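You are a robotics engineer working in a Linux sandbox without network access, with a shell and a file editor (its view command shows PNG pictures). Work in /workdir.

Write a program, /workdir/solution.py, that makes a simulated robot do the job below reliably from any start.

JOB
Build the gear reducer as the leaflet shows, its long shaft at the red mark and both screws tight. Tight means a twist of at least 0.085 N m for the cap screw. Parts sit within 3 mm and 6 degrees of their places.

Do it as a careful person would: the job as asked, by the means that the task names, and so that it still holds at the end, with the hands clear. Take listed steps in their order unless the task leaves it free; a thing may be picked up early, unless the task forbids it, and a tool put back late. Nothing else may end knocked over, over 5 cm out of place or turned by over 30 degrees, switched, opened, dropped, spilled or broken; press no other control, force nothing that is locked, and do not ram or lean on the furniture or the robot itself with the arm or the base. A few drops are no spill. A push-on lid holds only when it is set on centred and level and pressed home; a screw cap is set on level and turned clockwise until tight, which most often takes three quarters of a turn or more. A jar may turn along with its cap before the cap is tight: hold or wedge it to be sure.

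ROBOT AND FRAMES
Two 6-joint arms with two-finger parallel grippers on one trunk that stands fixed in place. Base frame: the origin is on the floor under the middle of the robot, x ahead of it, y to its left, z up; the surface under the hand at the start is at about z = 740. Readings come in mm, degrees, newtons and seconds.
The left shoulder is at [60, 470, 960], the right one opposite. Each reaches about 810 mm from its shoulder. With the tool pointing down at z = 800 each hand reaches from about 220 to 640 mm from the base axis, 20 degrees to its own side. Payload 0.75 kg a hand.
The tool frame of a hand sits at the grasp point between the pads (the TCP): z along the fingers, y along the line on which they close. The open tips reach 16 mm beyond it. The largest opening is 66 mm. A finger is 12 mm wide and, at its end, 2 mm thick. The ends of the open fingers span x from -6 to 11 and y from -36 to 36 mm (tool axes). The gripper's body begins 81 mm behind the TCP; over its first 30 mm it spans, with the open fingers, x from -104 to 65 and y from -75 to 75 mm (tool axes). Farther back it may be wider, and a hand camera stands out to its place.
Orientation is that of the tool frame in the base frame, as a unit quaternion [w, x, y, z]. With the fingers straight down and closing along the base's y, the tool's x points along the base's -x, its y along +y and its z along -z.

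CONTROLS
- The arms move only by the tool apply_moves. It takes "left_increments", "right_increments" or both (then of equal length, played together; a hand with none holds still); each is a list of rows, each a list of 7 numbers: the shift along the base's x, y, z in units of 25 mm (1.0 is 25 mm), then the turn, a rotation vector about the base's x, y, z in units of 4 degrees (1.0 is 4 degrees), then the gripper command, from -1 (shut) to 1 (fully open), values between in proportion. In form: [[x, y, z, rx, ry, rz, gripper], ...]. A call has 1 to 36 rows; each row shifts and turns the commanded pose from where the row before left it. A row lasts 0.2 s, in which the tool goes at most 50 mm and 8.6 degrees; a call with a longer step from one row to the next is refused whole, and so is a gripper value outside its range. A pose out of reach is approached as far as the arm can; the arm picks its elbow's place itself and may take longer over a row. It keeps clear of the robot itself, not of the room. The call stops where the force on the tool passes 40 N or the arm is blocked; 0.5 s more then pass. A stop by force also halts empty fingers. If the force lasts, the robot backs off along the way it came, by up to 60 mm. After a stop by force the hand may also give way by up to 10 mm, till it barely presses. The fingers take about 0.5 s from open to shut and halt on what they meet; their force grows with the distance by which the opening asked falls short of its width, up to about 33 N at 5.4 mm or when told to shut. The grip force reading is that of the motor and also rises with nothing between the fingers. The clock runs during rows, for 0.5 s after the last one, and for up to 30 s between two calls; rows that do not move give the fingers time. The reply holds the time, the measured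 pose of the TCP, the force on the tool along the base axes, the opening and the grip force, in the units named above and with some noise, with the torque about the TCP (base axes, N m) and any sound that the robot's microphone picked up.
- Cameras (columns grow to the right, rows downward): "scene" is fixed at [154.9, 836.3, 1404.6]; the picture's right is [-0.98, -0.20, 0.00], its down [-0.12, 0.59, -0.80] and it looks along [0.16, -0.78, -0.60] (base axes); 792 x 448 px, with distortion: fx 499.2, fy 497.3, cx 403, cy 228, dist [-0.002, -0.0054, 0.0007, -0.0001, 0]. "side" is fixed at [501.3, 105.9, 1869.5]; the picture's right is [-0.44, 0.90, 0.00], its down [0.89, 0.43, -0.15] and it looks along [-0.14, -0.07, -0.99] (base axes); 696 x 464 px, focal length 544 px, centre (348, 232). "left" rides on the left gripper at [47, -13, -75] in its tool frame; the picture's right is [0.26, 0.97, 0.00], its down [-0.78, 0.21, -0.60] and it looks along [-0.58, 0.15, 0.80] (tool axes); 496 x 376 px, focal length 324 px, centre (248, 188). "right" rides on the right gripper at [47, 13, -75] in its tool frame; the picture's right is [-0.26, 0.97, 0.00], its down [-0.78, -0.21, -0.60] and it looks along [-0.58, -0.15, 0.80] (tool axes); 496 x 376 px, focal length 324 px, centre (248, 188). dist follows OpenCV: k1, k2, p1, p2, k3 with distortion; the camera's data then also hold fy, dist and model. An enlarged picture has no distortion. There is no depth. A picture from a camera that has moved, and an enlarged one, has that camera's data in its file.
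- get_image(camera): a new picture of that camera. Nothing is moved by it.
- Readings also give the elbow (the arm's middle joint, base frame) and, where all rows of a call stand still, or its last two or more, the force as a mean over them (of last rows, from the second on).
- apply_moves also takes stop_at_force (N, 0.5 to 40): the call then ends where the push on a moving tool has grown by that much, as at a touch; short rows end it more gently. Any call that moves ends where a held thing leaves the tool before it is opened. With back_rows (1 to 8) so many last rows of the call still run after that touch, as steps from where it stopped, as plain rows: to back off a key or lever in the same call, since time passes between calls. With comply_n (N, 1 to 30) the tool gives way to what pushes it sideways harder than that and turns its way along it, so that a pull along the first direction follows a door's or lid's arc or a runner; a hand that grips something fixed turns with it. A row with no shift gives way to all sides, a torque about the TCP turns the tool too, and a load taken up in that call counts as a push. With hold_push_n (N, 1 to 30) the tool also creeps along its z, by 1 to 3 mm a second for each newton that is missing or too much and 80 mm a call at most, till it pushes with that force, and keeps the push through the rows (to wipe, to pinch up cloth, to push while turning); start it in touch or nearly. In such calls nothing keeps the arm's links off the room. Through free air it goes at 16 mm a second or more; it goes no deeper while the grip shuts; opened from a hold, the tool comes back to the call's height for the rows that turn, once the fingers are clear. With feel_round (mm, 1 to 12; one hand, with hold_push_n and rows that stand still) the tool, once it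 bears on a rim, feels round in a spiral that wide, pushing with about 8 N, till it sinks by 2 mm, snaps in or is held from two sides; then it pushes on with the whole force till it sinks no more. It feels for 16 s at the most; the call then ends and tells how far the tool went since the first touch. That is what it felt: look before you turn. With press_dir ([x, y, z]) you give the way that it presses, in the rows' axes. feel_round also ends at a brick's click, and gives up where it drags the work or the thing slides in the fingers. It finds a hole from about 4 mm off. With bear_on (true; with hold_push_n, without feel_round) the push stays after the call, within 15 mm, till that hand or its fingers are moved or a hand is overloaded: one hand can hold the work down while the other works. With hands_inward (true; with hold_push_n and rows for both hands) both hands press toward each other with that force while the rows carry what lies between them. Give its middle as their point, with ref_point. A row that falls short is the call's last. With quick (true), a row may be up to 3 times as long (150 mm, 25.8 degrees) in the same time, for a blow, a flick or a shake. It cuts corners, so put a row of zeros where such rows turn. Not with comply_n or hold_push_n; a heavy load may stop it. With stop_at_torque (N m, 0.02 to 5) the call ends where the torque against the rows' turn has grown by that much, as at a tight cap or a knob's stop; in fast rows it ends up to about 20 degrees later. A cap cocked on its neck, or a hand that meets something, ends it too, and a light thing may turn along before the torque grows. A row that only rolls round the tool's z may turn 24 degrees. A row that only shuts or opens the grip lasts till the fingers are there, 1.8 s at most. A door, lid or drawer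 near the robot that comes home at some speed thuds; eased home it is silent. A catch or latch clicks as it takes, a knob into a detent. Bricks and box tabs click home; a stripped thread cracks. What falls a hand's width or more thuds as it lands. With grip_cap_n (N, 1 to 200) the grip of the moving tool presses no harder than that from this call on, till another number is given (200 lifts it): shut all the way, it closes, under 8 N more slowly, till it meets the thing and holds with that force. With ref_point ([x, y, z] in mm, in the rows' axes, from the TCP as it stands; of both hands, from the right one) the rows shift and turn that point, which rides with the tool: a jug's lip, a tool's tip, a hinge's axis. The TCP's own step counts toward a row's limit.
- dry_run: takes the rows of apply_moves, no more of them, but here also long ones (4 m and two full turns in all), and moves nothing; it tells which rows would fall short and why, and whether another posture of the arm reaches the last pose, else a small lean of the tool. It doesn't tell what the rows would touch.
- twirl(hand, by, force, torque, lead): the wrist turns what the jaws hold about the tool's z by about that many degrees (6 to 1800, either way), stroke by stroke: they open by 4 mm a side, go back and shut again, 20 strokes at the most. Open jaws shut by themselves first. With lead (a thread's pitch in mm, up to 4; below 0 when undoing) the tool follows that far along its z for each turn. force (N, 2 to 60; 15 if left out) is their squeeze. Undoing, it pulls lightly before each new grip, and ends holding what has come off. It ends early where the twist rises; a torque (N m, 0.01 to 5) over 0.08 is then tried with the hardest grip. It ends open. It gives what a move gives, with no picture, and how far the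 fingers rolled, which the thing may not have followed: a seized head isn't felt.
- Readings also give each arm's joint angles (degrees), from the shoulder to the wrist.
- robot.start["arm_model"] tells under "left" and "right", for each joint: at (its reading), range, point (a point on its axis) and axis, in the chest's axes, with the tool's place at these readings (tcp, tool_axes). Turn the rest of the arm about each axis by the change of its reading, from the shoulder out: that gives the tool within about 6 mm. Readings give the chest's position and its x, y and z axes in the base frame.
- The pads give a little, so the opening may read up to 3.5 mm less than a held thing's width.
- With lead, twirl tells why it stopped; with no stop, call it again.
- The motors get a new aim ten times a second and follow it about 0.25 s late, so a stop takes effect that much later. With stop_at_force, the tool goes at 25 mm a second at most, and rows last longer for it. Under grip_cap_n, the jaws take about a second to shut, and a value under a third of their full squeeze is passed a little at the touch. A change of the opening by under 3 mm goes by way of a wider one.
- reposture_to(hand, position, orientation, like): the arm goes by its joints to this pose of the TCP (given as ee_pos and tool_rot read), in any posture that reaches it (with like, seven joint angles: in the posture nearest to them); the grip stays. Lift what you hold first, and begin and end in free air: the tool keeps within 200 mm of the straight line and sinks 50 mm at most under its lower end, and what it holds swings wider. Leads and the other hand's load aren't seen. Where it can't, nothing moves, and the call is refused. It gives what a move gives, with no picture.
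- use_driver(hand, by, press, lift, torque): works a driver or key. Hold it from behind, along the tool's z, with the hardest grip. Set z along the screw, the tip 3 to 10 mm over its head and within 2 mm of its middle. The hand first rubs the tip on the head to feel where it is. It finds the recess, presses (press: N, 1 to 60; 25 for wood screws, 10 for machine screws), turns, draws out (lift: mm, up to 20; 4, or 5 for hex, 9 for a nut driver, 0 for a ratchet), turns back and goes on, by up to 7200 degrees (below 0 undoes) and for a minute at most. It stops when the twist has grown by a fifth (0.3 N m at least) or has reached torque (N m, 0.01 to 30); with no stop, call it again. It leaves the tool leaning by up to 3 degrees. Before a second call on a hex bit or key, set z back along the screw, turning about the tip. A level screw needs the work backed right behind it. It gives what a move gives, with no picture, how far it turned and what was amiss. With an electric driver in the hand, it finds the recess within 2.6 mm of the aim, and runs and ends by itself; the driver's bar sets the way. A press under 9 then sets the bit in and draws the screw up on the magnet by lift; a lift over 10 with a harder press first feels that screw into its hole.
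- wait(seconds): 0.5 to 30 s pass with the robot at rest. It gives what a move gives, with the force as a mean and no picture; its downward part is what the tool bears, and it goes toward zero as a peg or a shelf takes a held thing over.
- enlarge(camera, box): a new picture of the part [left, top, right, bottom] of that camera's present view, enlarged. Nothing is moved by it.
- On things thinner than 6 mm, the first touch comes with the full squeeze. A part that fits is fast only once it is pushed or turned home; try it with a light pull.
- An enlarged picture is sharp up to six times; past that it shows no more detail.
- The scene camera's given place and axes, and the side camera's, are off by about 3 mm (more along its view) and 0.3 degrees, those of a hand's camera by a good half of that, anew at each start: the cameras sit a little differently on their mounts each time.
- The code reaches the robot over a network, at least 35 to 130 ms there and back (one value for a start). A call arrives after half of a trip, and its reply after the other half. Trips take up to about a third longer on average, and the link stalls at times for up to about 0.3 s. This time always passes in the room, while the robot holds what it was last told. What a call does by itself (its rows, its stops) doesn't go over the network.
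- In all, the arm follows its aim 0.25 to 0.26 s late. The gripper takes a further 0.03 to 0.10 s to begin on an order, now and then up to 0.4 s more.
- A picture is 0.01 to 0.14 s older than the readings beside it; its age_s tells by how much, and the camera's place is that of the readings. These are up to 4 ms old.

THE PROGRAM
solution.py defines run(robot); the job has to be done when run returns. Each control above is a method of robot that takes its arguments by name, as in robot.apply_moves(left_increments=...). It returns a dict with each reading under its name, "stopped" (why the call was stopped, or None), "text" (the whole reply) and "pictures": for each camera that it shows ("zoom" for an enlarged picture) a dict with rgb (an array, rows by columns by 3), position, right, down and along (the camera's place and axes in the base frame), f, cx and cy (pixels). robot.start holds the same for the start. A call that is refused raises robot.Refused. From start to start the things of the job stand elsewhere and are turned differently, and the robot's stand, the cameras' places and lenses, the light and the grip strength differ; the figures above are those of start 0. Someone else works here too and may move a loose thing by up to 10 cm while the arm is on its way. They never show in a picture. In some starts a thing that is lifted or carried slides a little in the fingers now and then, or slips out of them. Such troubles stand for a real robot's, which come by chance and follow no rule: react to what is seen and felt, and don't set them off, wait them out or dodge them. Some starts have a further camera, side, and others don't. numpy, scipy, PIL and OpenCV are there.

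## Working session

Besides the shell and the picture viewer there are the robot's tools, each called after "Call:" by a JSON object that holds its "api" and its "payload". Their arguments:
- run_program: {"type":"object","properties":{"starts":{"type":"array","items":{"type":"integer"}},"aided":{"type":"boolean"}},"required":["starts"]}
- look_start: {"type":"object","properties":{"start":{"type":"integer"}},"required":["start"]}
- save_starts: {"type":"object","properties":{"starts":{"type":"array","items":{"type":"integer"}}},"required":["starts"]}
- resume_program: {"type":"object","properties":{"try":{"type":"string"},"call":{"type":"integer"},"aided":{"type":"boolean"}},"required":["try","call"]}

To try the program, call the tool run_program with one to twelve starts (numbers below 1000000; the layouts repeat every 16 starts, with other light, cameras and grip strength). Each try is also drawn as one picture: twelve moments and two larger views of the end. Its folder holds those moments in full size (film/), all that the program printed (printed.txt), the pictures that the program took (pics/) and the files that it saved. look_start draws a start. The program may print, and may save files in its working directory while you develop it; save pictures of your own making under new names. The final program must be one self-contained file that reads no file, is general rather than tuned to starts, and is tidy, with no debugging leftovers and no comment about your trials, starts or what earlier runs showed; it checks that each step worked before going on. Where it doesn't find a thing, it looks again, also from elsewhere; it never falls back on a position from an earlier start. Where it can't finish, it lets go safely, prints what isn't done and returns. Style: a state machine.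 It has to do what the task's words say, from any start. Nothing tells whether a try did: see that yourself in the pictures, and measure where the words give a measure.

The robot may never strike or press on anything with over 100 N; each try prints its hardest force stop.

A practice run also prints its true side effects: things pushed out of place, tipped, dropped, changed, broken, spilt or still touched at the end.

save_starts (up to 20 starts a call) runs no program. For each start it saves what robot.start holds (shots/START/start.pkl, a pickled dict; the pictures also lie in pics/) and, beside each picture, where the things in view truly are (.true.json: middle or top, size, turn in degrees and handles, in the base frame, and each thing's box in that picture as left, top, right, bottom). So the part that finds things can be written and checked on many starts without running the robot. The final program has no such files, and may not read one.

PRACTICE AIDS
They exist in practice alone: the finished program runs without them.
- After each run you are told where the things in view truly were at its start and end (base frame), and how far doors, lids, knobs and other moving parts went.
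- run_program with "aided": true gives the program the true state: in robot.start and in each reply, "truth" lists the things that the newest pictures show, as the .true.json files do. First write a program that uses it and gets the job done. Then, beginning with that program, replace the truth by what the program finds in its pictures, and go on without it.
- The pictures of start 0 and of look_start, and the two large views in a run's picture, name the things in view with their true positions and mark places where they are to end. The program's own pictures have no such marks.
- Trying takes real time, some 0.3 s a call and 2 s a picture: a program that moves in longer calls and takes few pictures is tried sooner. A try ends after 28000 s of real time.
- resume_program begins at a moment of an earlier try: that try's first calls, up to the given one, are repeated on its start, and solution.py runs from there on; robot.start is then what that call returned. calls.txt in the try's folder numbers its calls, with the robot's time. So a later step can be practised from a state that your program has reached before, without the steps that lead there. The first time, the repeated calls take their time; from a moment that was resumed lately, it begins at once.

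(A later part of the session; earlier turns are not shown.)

Call:
{"api": "run_program", "payload": {"starts": [64,80,96,112,65,66,67,68,69,71,73,75], "aided": true}}

```text
start 64: the program ran to its end; ended at 762 s after 334 calls; force stops 0; side effects: none; picture: runs/018_start64/film.png
truly, at the start (base frame, mm): reducer base middle [397.0, 48.0, 786.0], turned -92.0 degrees; flanged housing middle [269.0, 377.0, 751.0], turned 168.0 degrees; ball bearing middle [337.0, 408.0, 746.0], turned -133.0 degrees; long shaft middle [476.0, 334.0, 795.0], turned -95.0 degrees; flanged housing middle [241.0, 300.0, 750.0], turned 171.0 degrees; ball bearing middle [492.0, 135.0, 746.0], turned -131.0 degrees; short shaft middle [470.0, 275.0, 786.0], turned -95.0 degrees; flanged housing middle [331.0, 263.0, 751.0], turned 75.0 degrees; ball bearing middle [486.0, 191.0, 746.0], turned 55.0 degrees; stepped shaft middle [481.0, 394.0, 786.0], turned -95.0 degrees; small gear middle [280.0, -126.0, 751.0], turned -110.0 degrees; large gear middle [266.0, -237.0, 751.0], turned 5.0 degrees; small gear middle [424.0, -252.0, 751.0], turned -36.0 degrees; large gear middle [327.0, -361.0, 751.0], turned 73.0 degrees; bridge bar middle [280.0, 49.0, 757.0], turned -97.0 degrees; hand wheel middle [535.0, -365.0, 751.0], turned 106.0 degrees
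truly, at the end (base frame, mm): reducer base middle [397.0, 48.0, 786.0], turned -92.0 degrees; flanged housing middle [269.0, 377.0, 751.0], turned 168.0 degrees; ball bearing middle [337.0, 408.0, 746.0], turned -133.0 degrees; long shaft middle [395.0, 128.0, 815.0], turned -124.0 degrees; flanged housing middle [241.0, 300.0, 750.0], turned 171.0 degrees; ball bearing middle [499.0, 134.0, 746.0], turned -128.0 degrees; short shaft middle [471.0, 274.0, 786.0], turned -95.0 degrees; flanged housing middle [399.0, 108.0, 767.0], turned -2.0 degrees; ball bearing middle [399.0, 110.0, 780.0], turned 37.0 degrees; stepped shaft middle [481.0, 394.0, 786.0], turned -95.0 degrees; small gear middle [280.0, -126.0, 751.0], turned -110.0 degrees; large gear middle [266.0, -237.0, 751.0], turned 5.0 degrees; small gear middle [424.0, -252.0, 751.0], turned -36.0 degrees; large gear middle [327.0, -361.0, 751.0], turned 73.0 degrees; bridge bar middle [462.0, 56.0, 745.0], turned -93.0 degrees; hand wheel middle [449.0, 45.0, 765.0], turned -157.0 degrees
.9 [ 0.5  -0.46  0.36] [ 0.22 -1.36  0.36] [-0.48 -0.62 -0.33] 8.4 [ 0.4  2.  -0.3] [0.05, -0.12, 0.04] 0.21  
   seen 0.85 39 [-0.04 -0.06] level 109.37 [o23]
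stroke 1 480.0 543.1 [-0.29  0.34  1.45] [-0.23 -0.94  0.78] [-0.06 -1.21  0.29] 8.7 [3.6 4.  0.2] [-0.07, 0.14, 0.02] 0.2  
   seen 0.87 40 [-0.03  0.1 ] level 108.41 [o24]
stroke 2 720.0 561.1 [-0.06 -0.19  0.52] [-0.27 -1.12  0.23] [-0.19 -0.97 -0.26] 8.6 [ 2.5  3.8 -5.6] [0.09, -0.07, 0.03] 0.3  1.0]]
   seen 0.85 39 [ 0.26 -0.17] level 107.82 [o25]
stroke 3 960.0 579.3 [-0.12  0.12  1.2 ] [-0.22 -0.87  0.43] [-0.27 -0.78 -0.37] 8.4 [ 4.   4.2 -2.2] [-0.12, 0.14, 0.01] -0.01  
   seen 0.87 40 [0.01 0.18] level 107.35 [o26]
stroke 4 1200.0 597.3 [-0.1   0.2   1.07] [-0.21 -1.15  0.68] [-0.29 -1.1   0.1 ] 8.3 [3.9 4.  0.2] [-0.12, 0.12, 0.03] 0.04  
   seen 0.85 39 [ 0.25 -0.  ] level 106.89 [o27]
stroke 5 1440.0 617.6 [1.31 0.15 1.95] [ 1.39 -1.24  1.75] [-1.1   0.81  0.97] 8.4 [2.7 2.2 1. ] [-0.17, 0.13, 0.03] -0.02  .0001, 1.0]]
   seen 0.85 39 [-0.09  0.07] level 106.03 [o28]
stroke 6 1680.0 635.6 [-0.19  0.49  1.47] [-0.27 -1.17  0.79] [-0.34 -1.06  0.23] 8.8 [ 2.6  2.4 -1.4] [-0.09, 0.09, 0.03] 0.3  1.0]]
   seen 0.91 32 [-0.27 -0.06] level 105.1 [o29]
stroke 7 1920.0 653.6 [ 0.04 -1.07  0.95] [-0.05 -1.09  0.86] [-0.17 -0.94  0.25] 8.7 [ 3.7  2.5 -0.4] [-0.14, 0.13, 0.04] 0.05  
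   seen 0.89 31 [-0.14 -0.03] level 104.44 [o30]
stroke 8 2160.0 671.5 [0.48 0.01 1.22] [ 0.44 -0.99  1.03] [-0.33 -0.74  0.44] 8.5 [3.7 2.8 0.6] [0.05, -0.12, 0.02] 0.05  1.0]]
   seen 0.91 32 [ 0.31 -0.07] level 103.63 [o31]
stroke 9 2400.0 689.5 [-1.02  0.13  0.4 ] [-1.1  -0.6   0.21] [-0.97  0.36  0.32] 8.9 [ 3.6  4.8 -2.4] [0.02, -0.03, 0.03] 0.3  
   seen 0.89 31 [-0.32  0.17] level 103.66 [o32]
stroke 10 2640.0 707.3 [-0.13  0.84  1.31] [ 0.12 -0.85  1.55] [ 0.37 -1.42  0.84] 8.9 [ 1.4  1.2 -4. ] [0.06, -0.13, 0.05] 0.21  
   seen 0.94 33 [0.23 0.2 ] level 103.59 [o33]
===== hand wheel right 3.41 30.0 220.0 150.0 314 717.8
inspect hand wheel 0.75 42 [-1.19  2.58  0.   -0.   -1.82 -0.12] [o34]
grasp [ 0.03 -0.33 -0.39] open 41.2
held 0.86 55 [-1.44  2.69  0.   -0.78 -0.1  -0.31] [o35]
base 0.27 15 [ 0.02 -0.01 -0.84 -0.79  2.3   0.4 ] [o36]
   straight [-0.    0.12  0.14 -0.61  0.45 22.88] [-0.09 -0.26  0.08  0.62  0.51 10.18] [2.2 2.8 0.9]
   down [ 0.12 -0.12  0.03 -0.86  0.66  2.18] [-1.3 -1.5  0.5]
check 0.11 6 [ -0.63  -0.09 -66.48  -0.99  -0.84   2.73] 0.39 11 [o37] [([449.0, 45.0, 765.0], -157.0, 165)]

start 80: the program ran to its end; ended at 468 s after 242 calls; force stops 1, the hardest at 42 N; side effects: none; picture: runs/018_start80/film.png
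truly, at the start (base frame, mm): reducer base middle [397.0, 48.0, 786.0], turned -92.0 degrees; flanged housing middle [269.0, 377.0, 751.0], turned 168.0 degrees; ball bearing middle [337.0, 408.0, 746.0], turned -133.0 degrees; long shaft middle [476.0, 334.0, 795.0], turned -95.0 degrees; flanged housing middle [241.0, 300.0, 750.0], turned 171.0 degrees; ball bearing middle [492.0, 135.0, 746.0], turned -131.0 degrees; short shaft middle [470.0, 275.0, 786.0], turned -95.0 degrees; flanged housing middle [331.0, 264.0, 751.0], turned 75.0 degrees; ball bearing middle [486.0, 191.0, 746.0], turned 55.0 degrees; stepped shaft middle [481.0, 394.0, 786.0], turned -95.0 degrees; small gear middle [280.0, -126.0, 751.0], turned -110.0 degrees; large gear middle [266.0, -237.0, 751.0], turned 5.0 degrees; small gear middle [424.0, -251.0, 751.0], turned -36.0 degrees; large gear middle [327.0, -361.0, 751.0], turned 73.0 degrees; bridge bar middle [280.0, 50.0, 757.0], turned -97.0 degrees; hand wheel middle [535.0, -365.0, 751.0], turned 106.0 degrees
truly, at the end (base frame, mm): reducer base middle [397.0, 47.0, 786.0], turned -93.0 degrees; flanged housing middle [269.0, 377.0, 751.0], turned 168.0 degrees; ball bearing middle [337.0, 408.0, 746.0], turned -133.0 degrees; long shaft middle [465.0, 107.0, 757.0], turned 83.0 degrees; flanged housing middle [241.0, 300.0, 750.0], turned 171.0 degrees; ball bearing middle [492.0, 135.0, 746.0], turned -131.0 degrees; short shaft middle [468.0, 275.0, 786.0], turned -95.0 degrees; flanged housing middle [399.0, 108.0, 765.0], turned -3.0 degrees; ball bearing middle [399.0, 108.0, 774.0], turned 38.0 degrees; stepped shaft middle [478.0, 394.0, 786.0], turned -95.0 degrees; small gear middle [280.0, -126.0, 751.0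], turned -110.0 degrees; large gear middle [266.0, -237.0, 751.0], turned 5.0 degrees; small gear middle [424.0, -251.0, 751.0], turned -36.0 degrees; large gear middle [327.0, -361.0, 751.0], turned 73.0 degrees; bridge bar middle [396.0, 46.0, 837.0], turned -92.0 degrees; hand wheel middle [401.0, 106.0, 853.0], turned -157.0 degrees
.07, 0.08, 0.0] 0.06  tops so far: 1, the hardest at 42 N
   seen 0.76 35 [-0.2  -0.01] level 106.68 [o25]
stroke 3 960.0 327.6 [-0.08 -0.55  1.09] [-0.15 -0.31  1.18] [-0.09 -0.01  0.28] 8.2 [ 2.4  2.5 -0.1] [0.01, -0.07, 0.03] 0.16  tops so far: 1, the hardest at 42 N
   seen 0.74 34 [-0.24 -0.11] level 105.83 [o26]
stroke 4 1200.0 340.1 [-0.08 -0.86  0.82] [-0.44 -0.32 -0.17] [ 0.12 -0.42 -0.57] 8.5 [ 1.2  0.4 -4.5] [0.09, 0.01, 0.02] 0.22  tops so far: 1, the hardest at 42 N
   seen 0.74 34 [ 0.01 -0.23] level 105.65 [o27]
stroke 5 1440.0 351.4 [-0.94  0.51  0.5 ] [-1.15 -0.01  0.51] [ 0.27 -0.97 -0.2 ] 8.5 [ 2.   1.9 -0.6] [0.13, 0.01, 0.0] -0.1  tops so far: 1, the hardest at 42 N
   seen 0.94 33 [0.32 0.16] level 104.95 [o28]
stroke 6 1680.0 363.6 [-0.54  0.07  1.14] [-0.54 -0.26  1.26] [-0.29 -0.52  0.76] 8.2 [1.3 0.6 0.1] [0.03, 0.1, 0.0] 0.16  .0001, 1.0]]
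stops so far: 1, the hardest at 42 N
   seen 0.91 32 [-0.14  0.1 ] level 104.48 [o29]
stroke 7 1920.0 375.9 [-0.53  0.36  0.65] [-0.7  -0.23  0.54] [-0.17 -0.35  0.16] 8.4 [2.3 2.  0.8] [-0.1, 0.12, 0.06] 0.32  1.0]]
stops so far: 1, the hardest at 42 N
   seen 0.88 29 [-0.38 -0.28] level 103.32 [o30]
stroke 8 2160.0 387.1 [-0.22  0.77  1.43] [-0.12  0.17  1.43] [ 0.3  -0.1   0.75] 8.4 [-0.5 -0.4  1.1] [0.02, -0.13, 0.02] 0.48  tops so far: 1, the hardest at 42 N
   seen 0.97 32 [-0.09  0.14] level 102.8 [o31]
stroke 9 2400.0 399.3 [-0.03 -0.56  1.38] [-0.46 -0.12  1.46] [ 0.28 -0.58  0.66] 8.8 [ 5.1  5.  -0.8] [-0.07, 0.08, 0.02] -0.1  tops so far: 1, the hardest at 42 N
   seen 0.91 30 [0.21 0.03] level 103.07 [o32]
stroke 10 2640.0 411.6 [ 0.17 -0.85  0.36] [ 0.01 -0.67  0.56] [ 0.08 -1.77  0.47] 8.6 [ 0.2 -2.3 -0.2] [0.01, -0.13, 0.04] 0.07  1.0]]
stops so far: 1, the hardest at 42 N
   seen 0.88 29 [-0.12 -0.29] level 102.74 [o33]
===== hand wheel right 3.4 30.0 220.0 150.0 218 419.3
inspect hand wheel 0.79 41 [-1.52  2.08 -0.01  1.15 -2.64 -0.09] [o34]
grasp [0.39 0.3  0.56] open 40.9
held 0.83 54 [-1.73  2.47 -0.06 -1.01 -0.6   0.45] [o35]
base 0.4 25 [-0.2  -0.14  0.99  0.96 -2.23 -0.27] [o36]
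   straight [ 0.07  0.23  0.02 -1.04  1.7  21.49] [ 0.09  0.09 -0.01 -1.13 -0.57 11.98] [1.  2.6 0.6]
   down [-0.13  0.08  0.1  -0.93 -1.33  8.66] [ 4.   7.3 -0.1]
   down [-0.3   0.39  0.09 -1.84 -1.14  6.34] [ 4.5  8.  -0.2]
   down [ 0.26 -0.11  0.11 -0.32  0.39 -2.52] [-1.2 -3.5  0.4]
check 0.84 37 [ -0.69   0.36 -63.24  -0.24   6.63  -4.55] 0.62 16 [o37] [([401.0, 106.0, 853.0], -157.0, 0)]

start 96: the program ran to its end; ended at 249 s after 148 calls; force stops 0; side effects: none; picture: runs/018_start96/film.png
truly, at the start (base frame, mm): reducer base middle [397.0, 48.0, 786.0], turned -92.0 degrees; flanged housing middle [269.0, 377.0, 751.0], turned 168.0 degrees; ball bearing middle [337.0, 408.0, 746.0], turned -133.0 degrees; long shaft middle [476.0, 334.0, 795.0], turned -95.0 degrees; flanged housing middle [241.0, 300.0, 750.0], turned 171.0 degrees; ball bearing middle [492.0, 135.0, 746.0], turned -131.0 degrees; short shaft middle [470.0, 275.0, 786.0], turned -95.0 degrees; flanged housing middle [331.0, 264.0, 751.0], turned 75.0 degrees; ball bearing middle [486.0, 191.0, 746.0], turned 55.0 degrees; stepped shaft middle [481.0, 394.0, 786.0], turned -95.0 degrees; small gear middle [280.0, -126.0, 751.0], turned -110.0 degrees; large gear middle [266.0, -237.0, 751.0], turned 5.0 degrees; small gear middle [424.0, -251.0, 751.0], turned -36.0 degrees; large gear middle [327.0, -361.0, 751.0], turned 73.0 degrees; bridge bar middle [280.0, 50.0, 757.0], turned -97.0 degrees; hand wheel middle [535.0, -365.0, 751.0], turned 106.0 degrees
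truly, at the end (base frame, mm): reducer base middle [397.0, 48.0, 786.0], turned -92.0 degrees; flanged housing middle [269.0, 377.0, 751.0], turned 168.0 degrees; ball bearing middle [337.0, 408.0, 746.0], turned -133.0 degrees; long shaft middle [426.0, 523.0, 789.0], turned -131.0 degrees; flanged housing middle [241.0, 300.0, 750.0], turned 171.0 degrees; ball bearing middle [492.0, 135.0, 746.0], turned -131.0 degrees; short shaft middle [319.0, 511.0, 780.0], turned -105.0 degrees; flanged housing middle [331.0, 264.0, 751.0], turned 75.0 degrees; ball bearing middle [486.0, 191.0, 746.0], turned 55.0 degrees; stepped shaft middle [386.0, 621.0, 780.0], turned -67.0 degrees; small gear middle [280.0, -126.0, 751.0], turned -110.0 degrees; large gear middle [266.0, -237.0, 751.0], turned 5.0 degrees; small gear middle [424.0, -251.0, 751.0], turned -36.0 degrees; large gear middle [327.0, -361.0, 751.0], turned 73.0 degrees; bridge bar middle [280.0, 50.0, 757.0], turned -97.0 degrees; hand wheel middle [535.0, -365.0, 751.0], turned 106.0 degrees
seat [ 0.01 -0.04  0.04 -0.54  0.56 -0.62]
seat [-0.01 -0.07  0.02  0.47 -1.15  2.88]
calibrated 12 [-1.26 -0.18 -0.2   1.92 -2.99  2.96  0.16 -0.11  0.01 -0.4   0.74 -0.63 -0.06  0.17 -0.01 -1.1  -0.52 -0.23] [-0.46  0.35 -0.64 -0.56  1.75  0.03 -0.03 -0.1  -0.01  0.5  -1.14  2.77 -0.14 -0.16 -0.    1.1   0.52  0.49] [401.79  44.12 739.74 -93.06] 0.34
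inspect screw 0.91 42 [-0.41  0.22 -0.   -0.34  0.01 -1.91] [o1]
grasp [0.92 0.38 0.54] open 8.6
held 0.81 34 [-2.38  2.25 -0.   -0.27 -0.51 -0.5 ] [o2]
STOOD screw 0 0.5 [ 0.72 -0.42 -0.02  1.8   3.    3.72]
inspect screw 0.82 58 [-1.16  1.01 -0.   -1.25 -2.85  3.53] [o3]
inspect screw 0.85 62 [-0.53 -0.24 -0.   -1.72 -1.67  3.88] [o4]
grasp [0.56 0.44 0.25] open 8.5
held 0.67 34 [ 4.97  0.28  0.01  0.56  1.33 -0.28] [o5]
STOOD screw 20 0 [ 0.44  0.18 -0.53 -0.1   1.09  1.38]
inspect screw 0.41 30 [ 0.79 -2.36 -0.   -1.84  7.5  -1.72] [o6]
inspect long shaft 0.77 57 [ 0.35  0.19  0.   -2.28 -0.37 -2.26] [o7]
grasp [-0.67  1.04  1.25] open 11.0
held 0.71 44 [ 1.96  0.25 -0.   -0.6   0.56  1.46] [o8]
STOOD long shaft 0 0.5 [ 0.14 -0.12  0.15 -0.02  0.15  1.12]
inspect long shaft 0.76 56 [ 0.75  0.14  0.   -0.05 -1.15  1.96] [o9]
inspect long shaft 0.83 34 [ 0.01 -0.38 -0.    0.23 -1.98  0.66] [o10]
grasp [0.21 0.85 0.24] open 12.4
held 0.81 52 [ 0.69  0.2  -0.   -2.1   2.97 -0.43] [o11]
STOOD long shaft 25 0 [-0.23 -0.11 -0.06 -0.15  0.17  0.35]
inspect long shaft 0.76 32 [-0.02 -0.42  0.    1.94 -2.29 -0.1 ] [o12]
inspect stepped shaft 0.74 48 [ 0.11  0.05 -0.   -3.68 -3.08  0.23] [o13]
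grasp [0.76 0.32 0.44] open 11.1
held 0.73 41 [-0.75 -0.71 -0.    0.27  1.22 -0.82] [o14]
STOOD stepped shaft 15 -1 [ 0.1  -0.18  0.63  0.74 -0.57 -0.5 ]
inspect stepped shaft 0.74 53 [-0.07 -0.11 -0.   -0.3  -0.6  -0.79] [o15]
inspect short shaft 0.74 26 [-0.82 -0.34  0.   -2.2  -3.47  2.01] [o16]
grasp [ 0.21  0.33 -0.28] open 12.3
held 0.73 36 [ 0.99 -0.04 -0.   -0.55  2.59  1.43] [o17]
STOOD short shaft 30 1.5 [-0.17 -0.17  1.25 -0.29  0.73  3.58]
inspect short shaft 0.86 30 [-0.54  0.19  0.    0.61 -2.32  1.92] [o18]

start 112: the program ran to its end; ended at 284 s after 144 calls; force stops 0; side effects: none; picture: runs/018_start112/film.png
truly, at the start (base frame, mm): reducer base middle [397.0, 48.0, 786.0], turned -92.0 degrees; flanged housing middle [269.0, 377.0, 751.0], turned 168.0 degrees; ball bearing middle [337.0, 408.0, 746.0], turned -133.0 degrees; long shaft middle [476.0, 334.0, 795.0], turned -95.0 degrees; flanged housing middle [241.0, 300.0, 750.0], turned 171.0 degrees; ball bearing middle [492.0, 135.0, 746.0], turned -131.0 degrees; short shaft middle [470.0, 275.0, 786.0], turned -95.0 degrees; flanged housing middle [331.0, 264.0, 751.0], turned 75.0 degrees; ball bearing middle [486.0, 191.0, 746.0], turned 55.0 degrees; stepped shaft middle [481.0, 394.0, 786.0], turned -95.0 degrees; small gear middle [280.0, -126.0, 751.0], turned -110.0 degrees; large gear middle [266.0, -237.0, 751.0], turned 5.0 degrees; small gear middle [424.0, -251.0, 751.0], turned -36.0 degrees; large gear middle [327.0, -361.0, 751.0], turned 73.0 degrees; bridge bar middle [280.0, 50.0, 757.0], turned -97.0 degrees; hand wheel middle [535.0, -365.0, 751.0], turned 106.0 degrees
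truly, at the end (base frame, mm): reducer base middle [397.0, 48.0, 786.0], turned -92.0 degrees; flanged housing middle [269.0, 377.0, 751.0], turned 168.0 degrees; ball bearing middle [337.0, 408.0, 746.0], turned -133.0 degrees; long shaft middle [428.0, 523.0, 789.0], turned -127.0 degrees; flanged housing middle [241.0, 300.0, 750.0], turned 171.0 degrees; ball bearing middle [492.0, 135.0, 746.0], turned -131.0 degrees; short shaft middle [318.0, 511.0, 780.0], turned -107.0 degrees; flanged housing middle [331.0, 264.0, 751.0], turned 75.0 degrees; ball bearing middle [486.0, 191.0, 746.0], turned 55.0 degrees; stepped shaft middle [389.0, 622.0, 780.0], turned -67.0 degrees; small gear middle [280.0, -126.0, 751.0], turned -110.0 degrees; large gear middle [266.0, -237.0, 751.0], turned 5.0 degrees; small gear middle [415.0, -182.0, 751.0], turned -32.0 degrees; large gear middle [327.0, -361.0, 751.0], turned 73.0 degrees; bridge bar middle [280.0, 50.0, 757.0], turned -97.0 degrees; hand wheel middle [535.0, -365.0, 751.0], turned 106.0 degrees
seat [-0.06  0.02  0.06 -0.18 -0.14  2.63]
seat [-0.03 -0.01  0.02  1.12 -0.26  6.23]
calibrated 12 [-1.25 -0.2  -0.15  1.9  -3.03  2.84  0.05  0.05  0.07 -0.24  0.01  2.57 -0.07  0.16 -0.01 -1.11 -0.52  0.23] [-0.49  0.35 -0.69 -0.52  1.86 -0.15 -0.09  0.02  0.02  1.06 -0.32  6.18 -0.16 -0.11 -0.    1.11  0.52 -0.09] [402.04  43.87 739.86 -93.01] 0.31
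inspect screw 0.85 39 [-0.25  0.18 -0.   -0.17 -0.32 -1.48] [o1]
grasp [ 0.05  0.29 -0.13] open 8.6
held 0.74 28 [-1.43  2.6  -0.   -0.82 -0.55 -0.83] [o2]
STOOD screw 0 -2 [ 0.7  -0.4  -0.04  1.59  2.99  2.94]
inspect screw 0.92 65 [-1.7   1.67 -0.   -1.33 -2.42  4.21] [o3]
inspect screw 0.84 49 [-0.02  0.15 -0.   -0.04 -1.7   4.85] [o4]
grasp [-0.21 -0.22  0.38] open 8.7
held 0.66 31 [ 0.29  2.06  0.    0.08 -0.13  1.12] [o5]
STOOD screw 35 0.5 [-9.52 -1.69 12.35  0.47 -8.12  3.72]
inspect screw 0.32 8 [  0.06  -0.19   0.    -8.43 -12.75   0.69] [o6]
inspect long shaft 0.77 56 [ 0.83  0.04 -0.   -1.61 -0.38 -1.82] [o7]
grasp [ 0.02 -0.48 -1.01] open 11.0
held 0.76 47 [ 1.75  0.15  0.   -0.59  0.23  1.73] [o8]
STOOD long shaft 0 0.5 [0.1  0.09 0.04 0.25 0.59 1.59]
inspect long shaft 0.59 44 [ 0.49  0.17  0.   -0.01 -0.62 -0.44] [o9]
inspect long shaft 0.88 35 [-0.09 -0.56  0.    0.96 -2.21  0.69] [o10]
grasp [ 0.24 -0.52 -0.1 ] open 12.3
held 0.81 44 [ 2.53  1.49  0.   -2.85  4.34  1.26] [o11]
STOOD long shaft 25 0 [ 0.29  0.32 -0.08 -1.56  1.4   1.06]
inspect long shaft 0.84 38 [ 0.04 -0.6  -0.    3.11 -2.11 -0.1 ] [o12]
inspect stepped shaft 0.68 43 [ 0.36 -0.01  0.   -1.23 -1.56  0.21] [o13]
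grasp [-0.2  -0.45  0.66] open 11.0
held 0.79 44 [-0.28  0.33 -0.   -0.67  0.38  0.35] [o14]
STOOD stepped shaft 15 -1 [ 0.71 -0.04  0.13  0.49  1.73  0.2 ]
inspect stepped shaft 0.65 45 [ 0.17 -0.2  -0.    0.17  0.06 -0.92] [o15]
inspect short shaft 0.83 29 [-0.7  -0.33  0.    0.54 -2.58  2.24] [o16]
grasp [-0.36  0.98  0.41] open 12.4
held 0.69 34 [ 1.2   0.19  0.   -0.76  2.59  1.61] [o17]
STOOD short shaft 30 1.5 [-0.14  0.17 -0.33  0.47 -0.09  1.71]
inspect short shaft 0.83 44 [ 0.33  0.26 -0.    1.44 -2.14  2.36] [o18]

start 65: the program ran to its end; ended at 565 s after 251 calls; force stops 0; side effects: none; picture: runs/018_start65/film.png
truly, at the start (base frame, mm): reducer base middle [565.0, 29.0, 786.0], turned 90.0 degrees; flanged housing middle [441.0, 368.0, 751.0], turned -48.0 degrees; ball bearing middle [367.0, 218.0, 746.0], turned -102.0 degrees; long shaft middle [620.0, 324.0, 795.0], turned -96.0 degrees; flanged housing middle [347.0, 442.0, 750.0], turned 46.0 degrees; ball bearing middle [549.0, 501.0, 746.0], turned -101.0 degrees; short shaft middle [613.0, 264.0, 786.0], turned -96.0 degrees; flanged housing middle [478.0, 226.0, 751.0], turned -88.0 degrees; ball bearing middle [588.0, 399.0, 754.0], turned 70.0 degrees; stepped shaft middle [626.0, 383.0, 786.0], turned -96.0 degrees; small gear middle [514.0, -163.0, 751.0], turned -58.0 degrees; large gear middle [363.0, -219.0, 751.0], turned 3.0 degrees; small gear middle [473.0, -261.0, 751.0], turned 31.0 degrees; large gear middle [433.0, -388.0, 751.0], turned -115.0 degrees; bridge bar middle [393.0, -26.0, 757.0], turned -93.0 degrees; hand wheel middle [650.0, -474.0, 751.0], turned 131.0 degrees
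truly, at the end (base frame, mm): reducer base middle [564.0, 29.0, 786.0], turned 90.0 degrees; flanged housing middle [441.0, 368.0, 751.0], turned -48.0 degrees; ball bearing middle [367.0, 218.0, 746.0], turned -102.0 degrees; long shaft middle [620.0, 324.0, 795.0], turned -96.0 degrees; flanged housing middle [347.0, 442.0, 750.0], turned 46.0 degrees; ball bearing middle [549.0, 501.0, 746.0], turned -101.0 degrees; short shaft middle [613.0, 264.0, 786.0], turned -96.0 degrees; flanged housing middle [564.0, 90.0, 765.0], turned 0.0 degrees; ball bearing middle [564.0, 90.0, 774.0], turned 70.0 degrees; stepped shaft middle [626.0, 383.0, 786.0], turned -96.0 degrees; small gear middle [514.0, -163.0, 751.0], turned -58.0 degrees; large gear middle [363.0, -219.0, 751.0], turned 3.0 degrees; small gear middle [473.0, -261.0, 751.0], turned 31.0 degrees; large gear middle [433.0, -388.0, 751.0], turned -115.0 degrees; bridge bar middle [393.0, -26.0, 757.0], turned -93.0 degrees; hand wheel middle [650.0, -474.0, 751.0], turned 131.0 degrees
lue housing hangs 5 mm above its place
check 0.9 82 [  -5.69    0.08 -179.55   -1.93   -0.7     2.59] 1.0 30 [o10] [([565.0, 90.0, 768.0], 0.0, 4)]
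===== bearing left 3.88 20.0 280.0 250.0 174 393.2
inspect bearing 0.84 91 [ 0.02 -0.08  0.   -0.5   3.88  1.59] [o11]
grasp [-0.15 -1.08  0.05] open 25.1
held 0.83 85 [-0.7   0.6  -0.   -0.02 -0.59  1.34] [o12]
base 0.44 52 [0.12 0.33 0.01 1.48 2.29 1.01] [o13]
 trial tilt [-0.89  0.16  0.37]
   tilt [0.19 0.98] [-9.62  1.75 -0.34 -0.92 -5.95 11.17] [1.5 0.  8.6] [-9.26  1.8  -0.09  0.88  1.12  8.73] [ 6.  -5.4 -2. ] [-0.37  0.15  0.31  0.65  0.7   5.43] [-6.4  4.8  1.9]
RESULT bearing tilt 20.0 in 5.43 [-0.5   0.1   0.67 -0.45 -1.42  5.34] 15.7
 trial feel [-1.25 -0.51 -0.23]
   straight [ 0.16 -0.09 -0.09 -0.32  0.18 10.62] [-0.07 -0.11  0.25  1.65  1.31  5.42] [-4.   3.5  2.7]
RESULT bearing feel 20.0 in 5.42 [-0.25  0.04 -0.12 -0.33 -0.62  5.33] 10.5
 trial tilt [ 0.07  0.14 -0.38]
   tilt [0.17 0.99] [-9.49  1.6   0.31  0.78 -4.71 10.76] [ 0.3 -0.5  1.1] [-9.15  1.66 -0.03  0.31  0.02  8.53] [ 4.8 -3.2 -3.1] [-0.61 -0.02 -0.1  -0.29  0.95  8.05] [-6.   5.3  0.8]
RESULT bearing tilt 20.0 OUT 8.05 [-0.61 -0.02 -0.48 -0.22  1.08  8.05] 17.2
held 0.77 79 [-1.07 -0.37 -0.    0.06 -0.16 -0.04] [o14]
base 0.77 85 [-0.06  0.17  0.24 -0.16 -0.53  0.34] [o15]
 trial feel [0.21 0.55 0.55]
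   straight [-0.02  0.24  0.23 -0.74 -0.33 11.35] [ 0.49  0.16  0.15 -0.03  0.53  5.43] [-3.7  3.4  0.6]
RESULT bearing feel 20.0 in 5.43 [-0.28 -0.11  0.7  -0.12 -1.32  5.05] 6.5
 trial tilt [-0.07  0.92 -0.08]
   tilt [0.17 0.98] [-9.37  1.68 -0.18 -2.41 -4.67  9.86] [ 1.2 -0.5  4.6] [-9.27  1.74 -0.07  0.89  1.66  8.85] [ 5.8 -5.6 -1.3] [-0.57  0.29  0.13  0.11  0.38  6.18] [-6.1  4.8  1.2]
RESULT bearing tilt 20.0 in 6.18 [-0.46  0.33  0.05  0.17 -0.05  5.28] 16.1
 trial feel [-1.05  0.44 -0.41]
   straight [-0.07 -0.11 -0.04  0.61  0.96 10.46] [-0.74  0.35 -0.25 -1.18 -1.82  9.8 ] [-0.6 -0.5  0.8]
   felt [-1.32  0.72  0.95 -2.47 -7.26  8.63] None 1.0]]
RESULT bearing feel 20.0 OUT 8.63 [-1.32  0.72  0.53 -3.58 -6.8   8.63] 26.4
held 0.71 72 [-0.46  0.49 -0.   -0.1  -0.1   0.8 ] [o16]
base 0.69 54 [-0.02 -0.63  0.36 -0.7  -0.3   0.33] [o17]
   tilt [0.17 0.98] [-9.26  1.67 -0.08 -0.37 -4.6   9.09] [-0.7  1.1  5. ] [-9.39  1.39 -0.04  0.78  1.19  7.68] [ 7.2 -6.2 -3.1] [-0.61 -0.03  0.17  0.98  0.09  6.15] [-7.7  4.9  4.4]
check 0.78 84 [ -0.22  -0.27 -26.    -0.12   0.75   0.66] 0.74 99 [o18] [([564.0, 90.0, 774.0], 70.0, 0)]

start 66: the program ran to its end; ended at 525 s after 242 calls; force stops 0; side effects: none; picture: runs/018_start66/film.png
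truly, at the start (base frame, mm): reducer base middle [443.0, 34.0, 786.0], turned -95.0 degrees; flanged housing middle [369.0, 520.0, 751.0], turned -1.0 degrees; ball bearing middle [352.0, 424.0, 746.0], turned 176.0 degrees; long shaft middle [488.0, 293.0, 795.0], turned -87.0 degrees; flanged housing middle [281.0, 414.0, 750.0], turned -116.0 degrees; ball bearing middle [641.0, 300.0, 746.0], turned -18.0 degrees; short shaft middle [492.0, 233.0, 786.0], turned -87.0 degrees; flanged housing middle [329.0, 294.0, 751.0], turned 179.0 degrees; ball bearing middle [546.0, 125.0, 746.0], turned 62.0 degrees; stepped shaft middle [485.0, 353.0, 786.0], turned -87.0 degrees; small gear middle [407.0, -207.0, 751.0], turned 103.0 degrees; large gear middle [304.0, -212.0, 751.0], turned -80.0 degrees; small gear middle [420.0, -287.0, 751.0], turned -126.0 degrees; large gear middle [327.0, -475.0, 751.0], turned -87.0 degrees; bridge bar middle [318.0, 112.0, 757.0], turned -96.0 degrees; hand wheel middle [258.0, -357.0, 751.0], turned -121.0 degrees
truly, at the end (base frame, mm): reducer base middle [443.0, 34.0, 786.0], turned -95.0 degrees; flanged housing middle [369.0, 520.0, 751.0], turned -1.0 degrees; ball bearing middle [448.0, 94.0, 774.0], turned 125.0 degrees; long shaft middle [488.0, 293.0, 795.0], turned -87.0 degrees; flanged housing middle [281.0, 414.0, 750.0], turned -116.0 degrees; ball bearing middle [641.0, 300.0, 746.0], turned -18.0 degrees; short shaft middle [492.0, 233.0, 786.0], turned -87.0 degrees; flanged housing middle [448.0, 94.0, 765.0], turned 175.0 degrees; ball bearing middle [546.0, 125.0, 746.0], turned 62.0 degrees; stepped shaft middle [485.0, 353.0, 786.0], turned -87.0 degrees; small gear middle [407.0, -207.0, 751.0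], turned 103.0 degrees; large gear middle [304.0, -212.0, 751.0], turned -80.0 degrees; small gear middle [420.0, -287.0, 751.0], turned -126.0 degrees; large gear middle [327.0, -475.0, 751.0], turned -87.0 degrees; bridge bar middle [318.0, 112.0, 757.0], turned -96.0 degrees; hand wheel middle [258.0, -357.0, 751.0], turned -121.0 degrees
3.38  0.36  1.54] [o11]
grasp [ 0.26  0.22 -0.63] open 24.4
held 0.75 75 [ 0.1   0.09 -0.   -0.11  0.16  0.56] [o12]
base 0.85 91 [ 0.14 -0.04 -0.07  0.12  0.08  0.03] [o13]
 trial tilt [ 0.43 -0.43 -0.15]
   tilt [0.98 0.19] [-1.68  9.24  0.01 -4.39  0.05  8.45] [0.1 0.  4.2] [-1.89  8.88  0.03  1.98 -0.06  5.9 ] [ 3.4 -3.6 -1.2] [-0.03 -0.02 -0.02  1.88  0.56  3.61] [-3.8  4.1 -0.3]
RESULT bearing tilt 0.0 in 3.61 [ 0.03 -0.12 -0.33  0.57 -0.33  2.14] 14.4
 trial feel [-0.85 -1.06 -0.47]
   straight [-0.02 -0.01  0.12 -0.74 -0.01 11.  ] [-0.13  0.44  0.13 -1.55 -0.14  8.9 ] [ 1.3 -2.7 12.4]
   felt [-0.2   0.28  0.15  3.13  1.4   2.34] stopped in row 3 (left hand): it sank and bears again, or is held from two sides; the commanded pose is now the measured one 1.0]]|stopped in row 3 (left hand): it sank and bears again, or is held from two sides; the commanded pose is now the measured one
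RESULT bearing feel 0.0 in 2.34 [-0.13 -0.33 -0.53  0.42 -0.25  2.27] 16.0
 trial tilt [0.4  0.9  0.13]
   tilt [0.98 0.18] [-1.67  9.24  0.24 -3.91 -1.32  8.55] [-2.   3.4  5.5] [-1.62  8.89 -0.    2.04 -0.32  4.52] [ 4.3 -4.7 -2.4] [ 0.01  0.13 -0.15  2.03 -0.15  2.38] [-3.9  3.2  1. ]
RESULT bearing tilt 0.0 in 2.38 [ 0.01 -0.12  0.08  0.28  0.48  2.03] 17.3
held 0.75 75 [-0.15  3.53 -0.   -0.63 -0.01  0.11] [o14]
base 0.88 88 [-0.44  0.69  0.09 -0.32 -0.46  0.23] [o15]
 trial feel [ 0.23  0.23 -0.04]
   straight [-0.1   0.07  0.32 -0.61  0.25 11.06] [-0.04 -0.03  0.08 -0.58  0.38  3.89] [ 1.2 -2.1  1.7]
RESULT bearing feel 0.0 in 3.89 [-0.14 -0.08 -0.06 -0.08  0.39  2.19] 7.5
 trial tilt [ 0.78 -0.62  0.32]
   tilt [0.98 0.18] [-1.6   9.13 -0.01 -3.39 -0.43  9.21] [0.9 0.  0.8] [-1.91  8.97 -0.35  1.61 -0.39  7.43] [ 5.5 -4.9 -2.5] [-0.17  0.43  0.14  0.94 -0.09  5.68] [-4.1  3.3  1.6]
RESULT bearing tilt 0.0 in 5.68 [-0.06  0.23  0.46  0.18 -0.88  2.43] 13.0
 trial feel [-0.13 -0.04 -0.37]
   straight [-0.06  0.08 -0.12 -0.36 -0.51 11.46] [-0.06  0.08 -0.11 -0.04 -0.61  5.86] [0.5 0.2 0.3]
RESULT bearing feel 0.0 in 5.86 [-0.06  0.08 -0.47 -0.35 -0.42  2.46] 6.8
held 0.73 73 [-0.08  0.24 -0.   -0.09 -0.02 -0.08] [o16]
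base 0.68 79 [ 0.25 -0.28 -0.22  0.03  0.26  0.23] [o17]
   tilt [0.98 0.18] [-1.51  8.55 -0.05 -2.34 -0.55  8.19] [-4.1  4.3  2.9] [-1.73  8.69 -0.14  1.58  0.46  5.86] [ 4.6 -5.2 -2.4] [-0.01  0.01  0.09  1.68  0.33  4.17] [-3.   2.4  0.7]
check 0.7 76 [   0.04    0.56 -139.59   -0.53   -0.8     0.81] 0.67 114 [o18] [([448.0, 94.0, 774.0], 125.0, 0)]

start 67: the program ran to its end; ended at 628 s after 275 calls; force stops 0; side effects: none; picture: runs/018_start67/film.png
truly, at the start (base frame, mm): reducer base middle [522.0, -6.0, 786.0], turned -104.0 degrees; flanged housing middle [333.0, 271.0, 751.0], turned 170.0 degrees; ball bearing middle [392.0, 208.0, 746.0], turned -99.0 degrees; long shaft middle [548.0, 247.0, 795.0], turned -90.0 degrees; flanged housing middle [494.0, 412.0, 750.0], turned 77.0 degrees; ball bearing middle [297.0, 383.0, 746.0], turned -24.0 degrees; short shaft middle [547.0, 187.0, 786.0], turned -90.0 degrees; flanged housing middle [355.0, 129.0, 751.0], turned -80.0 degrees; ball bearing middle [416.0, 285.0, 746.0], turned 105.0 degrees; stepped shaft middle [548.0, 307.0, 786.0], turned -90.0 degrees; small gear middle [435.0, -223.0, 751.0], turned -123.0 degrees; large gear middle [313.0, -284.0, 751.0], turned 8.0 degrees; small gear middle [439.0, -327.0, 751.0], turned -150.0 degrees; large gear middle [343.0, -436.0, 751.0], turned 82.0 degrees; bridge bar middle [345.0, -87.0, 757.0], turned -86.0 degrees; hand wheel middle [508.0, -438.0, 751.0], turned 77.0 degrees
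truly, at the end (base frame, mm): reducer base middle [522.0, -6.0, 786.0], turned -104.0 degrees; flanged housing middle [333.0, 271.0, 751.0], turned 170.0 degrees; ball bearing middle [536.0, 53.0, 774.0], turned -137.0 degrees; long shaft middle [548.0, 247.0, 795.0], turned -90.0 degrees; flanged housing middle [494.0, 412.0, 750.0], turned 77.0 degrees; ball bearing middle [297.0, 383.0, 746.0], turned -24.0 degrees; short shaft middle [547.0, 187.0, 786.0], turned -90.0 degrees; flanged housing middle [536.0, 53.0, 765.0], turned -14.0 degrees; ball bearing middle [416.0, 285.0, 746.0], turned 105.0 degrees; stepped shaft middle [548.0, 307.0, 786.0], turned -90.0 degrees; small gear middle [435.0, -223.0, 751.0], turned -123.0 degrees; large gear middle [313.0, -284.0, 751.0], turned 8.0 degrees; small gear middle [439.0, -327.0, 751.0], turned -150.0 degrees; large gear middle [343.0, -436.0, 751.0], turned 82.0 degrees; bridge bar middle [345.0, -87.0, 757.0], turned -86.0 degrees; hand wheel middle [508.0, -438.0, 751.0], turned 77.0 degrees
.71 1.27 7.49] 22.8
 trial tilt [ 0.41  0.52 -0.33]
   tilt [ 0.11 -0.99] [9.05 0.75 0.05 0.57 3.46 8.72] [-5.2  4.3  4.7] [9.35 1.15 0.01 0.57 0.02 9.01] [ 4.9 -4.4 -1.4] [ 0.67 -0.11 -0.09 -0.11  0.53  8.78] [-5.5  4.   3.3]
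RESULT bearing tilt 20.0 OUT 8.78 [ 0.67 -0.12 -0.42  0.3   1.06  8.78] 16.1
held 0.77 79 [11.02  3.05 -0.43 -0.22  1.1   0.94] [o14]
base 0.43 50 [-0.14 -0.01  0.01  0.46  0.01 -0.61] [o15]
 trial feel [ 0.75 -0.51 -0.06]
   straight [  0.44   0.02   0.35   0.56 -10.7   11.97] [ 0.69  0.04  0.58  0.67 -9.76 11.27] [ 1.5 -1.9  9.6]
   felt [  1.     0.18  -1.79  -0.63 -10.05  10.76] None 1.0]]
RESULT bearing feel 20.0 OUT 10.76 [  1.     0.18  -1.85   0.11 -10.55  10.76] 24.3
 trial tilt [ 0.98 -1.04 -0.48]
   tilt [ 0.09 -1.  ] [8.44 0.67 0.16 0.53 1.58 6.51] [ 3.1 -2.5 -0.4] [ 9.49  1.02  0.01  0.13 -0.58  7.49] [ 9.5 -8.4  0.7] [ 2.46  0.32  0.35  0.9  -3.07  8.45] [ 11.6 -10.4   7.7]
RESULT bearing tilt 20.0 OUT 8.45 [ 2.46  0.31 -0.12  1.86 -4.12  8.45] 13.5
 trial feel [-0.84  1.43 -0.01]
   straight [ -0.42  -0.14   0.3    1.42 -15.09   6.86] [  0.35  -0.04   0.3    1.14 -12.41   6.68] [-3.9  3.5  4.4]
   felt [  1.2    0.41   2.17   0.46 -14.53   6.28] None 1.0]]
RESULT bearing feel 20.0 OUT 6.28 [  0.82   0.21   1.23  -0.1  -11.71   6.43] 27.0
held 0.75 77 [-1.82 -0.46  0.    0.05  0.03  3.39] [o16]
base 0.78 67 [ 0.12 -0.17  0.02  0.19  0.59  0.03] [o17]
   tilt [ 0.09 -1.  ] [ 9.5   0.94  0.17 -0.83  4.46  8.95] [-0.5 -0.2  8.6] [ 9.41  0.69 -0.22  1.1  -0.33  8.73] [ 2.6 -3.2 -1.6] [ 1.44  0.08  0.54  0.17 -0.92  8.83] [-1.4  1.1  2.3]
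   tilt [ 0.09 -1.  ] [ 9.31  1.39 -0.03 -0.91  4.22  9.34] [-0.3 -0.9  6.6] [ 9.38  0.93 -0.21  0.61 -0.1   8.67] [ 2.8 -4.2 -1.6] [ 1.46  0.29  0.12 -0.07 -1.23  8.41] [ 1.3 -2.2  2.5]
   tilt [ 0.09 -1.  ] [ 9.24  0.93 -0.04 -0.78  2.83  8.74] [-5.2  3.9  2.5] [ 9.48  0.6  -0.21  1.41 -1.29  9.26] [ 5.2 -5.7 -2.6] [ 1.44  0.1   0.43  0.22 -1.29  8.23] [ 5.6 -5.8  5.8]
   tilt [ 0.09 -1.  ] [ 9.39  0.9  -0.17 -0.17  4.38  8.96] [ 0.9 -0.2  2.6] [ 9.51  0.73  0.02  1.15 -0.81  8.92] [ 2.7 -3.3 -1.9] [ 1.34  0.08 -0.03 -0.21 -1.32  7.96] [ 6.5 -6.4  5.5]
   tilt [ 0.09 -1.  ] [ 9.35  1.1   0.3  -0.48  4.76  9.08] [-5.2  5.3  1.3] [ 9.12  0.86  0.15  1.29 -1.15  9.02] [ 6.6 -7.1 -1.2] [ 1.47  0.27  0.33 -0.34 -1.09  8.11] [ 4.  -3.6  2.4]
FAILED the bearing hangs 8 mm above its place
check 0.79 85 [  0.12   0.13 -31.29  -0.29  -0.1   -0.06] 0.73 102 [o18] [([536.0, 53.0, 774.0], -137.0, 0)]

start 68: the program ran to its end; ended at 457 s after 226 calls; force stops 0; side effects: none; picture: runs/018_start68/film.png
truly, at the start (base frame, mm): reducer base middle [556.0, 66.0, 786.0], turned -70.0 degrees; flanged housing middle [368.0, 412.0, 751.0], turned 166.0 degrees; ball bearing middle [436.0, 90.0, 746.0], turned 0.0 degrees; long shaft middle [575.0, 350.0, 795.0], turned -90.0 degrees; flanged housing middle [667.0, 464.0, 750.0], turned 14.0 degrees; ball bearing middle [706.0, 220.0, 746.0], turned 84.0 degrees; short shaft middle [575.0, 290.0, 786.0], turned -90.0 degrees; flanged housing middle [413.0, 271.0, 751.0], turned -12.0 degrees; ball bearing middle [413.0, 350.0, 746.0], turned 165.0 degrees; stepped shaft middle [575.0, 410.0, 786.0], turned -90.0 degrees; small gear middle [506.0, -167.0, 751.0], turned -41.0 degrees; large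 gear middle [391.0, -185.0, 751.0], turned -77.0 degrees; small gear middle [455.0, -291.0, 751.0], turned -77.0 degrees; large gear middle [429.0, -394.0, 751.0], turned -54.0 degrees; bridge bar middle [375.0, 56.0, 757.0], turned -96.0 degrees; hand wheel middle [552.0, -328.0, 751.0], turned -153.0 degrees
truly, at the end (base frame, mm): reducer base middle [556.0, 66.0, 786.0], turned -70.0 degrees; flanged housing middle [368.0, 412.0, 751.0], turned 166.0 degrees; ball bearing middle [536.0, 123.0, 774.0], turned -14.0 degrees; long shaft middle [575.0, 350.0, 795.0], turned -90.0 degrees; flanged housing middle [667.0, 464.0, 750.0], turned 14.0 degrees; ball bearing middle [706.0, 220.0, 746.0], turned 84.0 degrees; short shaft middle [575.0, 290.0, 786.0], turned -90.0 degrees; flanged housing middle [535.0, 123.0, 765.0], turned 20.0 degrees; ball bearing middle [413.0, 350.0, 746.0], turned 165.0 degrees; stepped shaft middle [575.0, 410.0, 786.0], turned -90.0 degrees; small gear middle [506.0, -167.0, 751.0], turned -41.0 degrees; large gear middle [391.0, -185.0, 751.0], turned -77.0 degrees; small gear middle [455.0, -291.0, 751.0], turned -77.0 degrees; large gear middle [429.0, -394.0, 751.0], turned -54.0 degrees; bridge bar middle [375.0, 56.0, 757.0], turned -96.0 degrees; hand wheel middle [552.0, -328.0, 751.0], turned -153.0 degrees
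   7.54] [ 4.6 -3.6 -1.8] [-0.23 -0.69  0.07  1.73  0.34  9.2 ] [-5.2  3.7  3.6]
RESULT bearing tilt 10.0 OUT 9.2 [-0.23 -0.69  0.29  3.23  1.04  9.2 ] 13.9
 trial feel [0.01 1.06 0.24]
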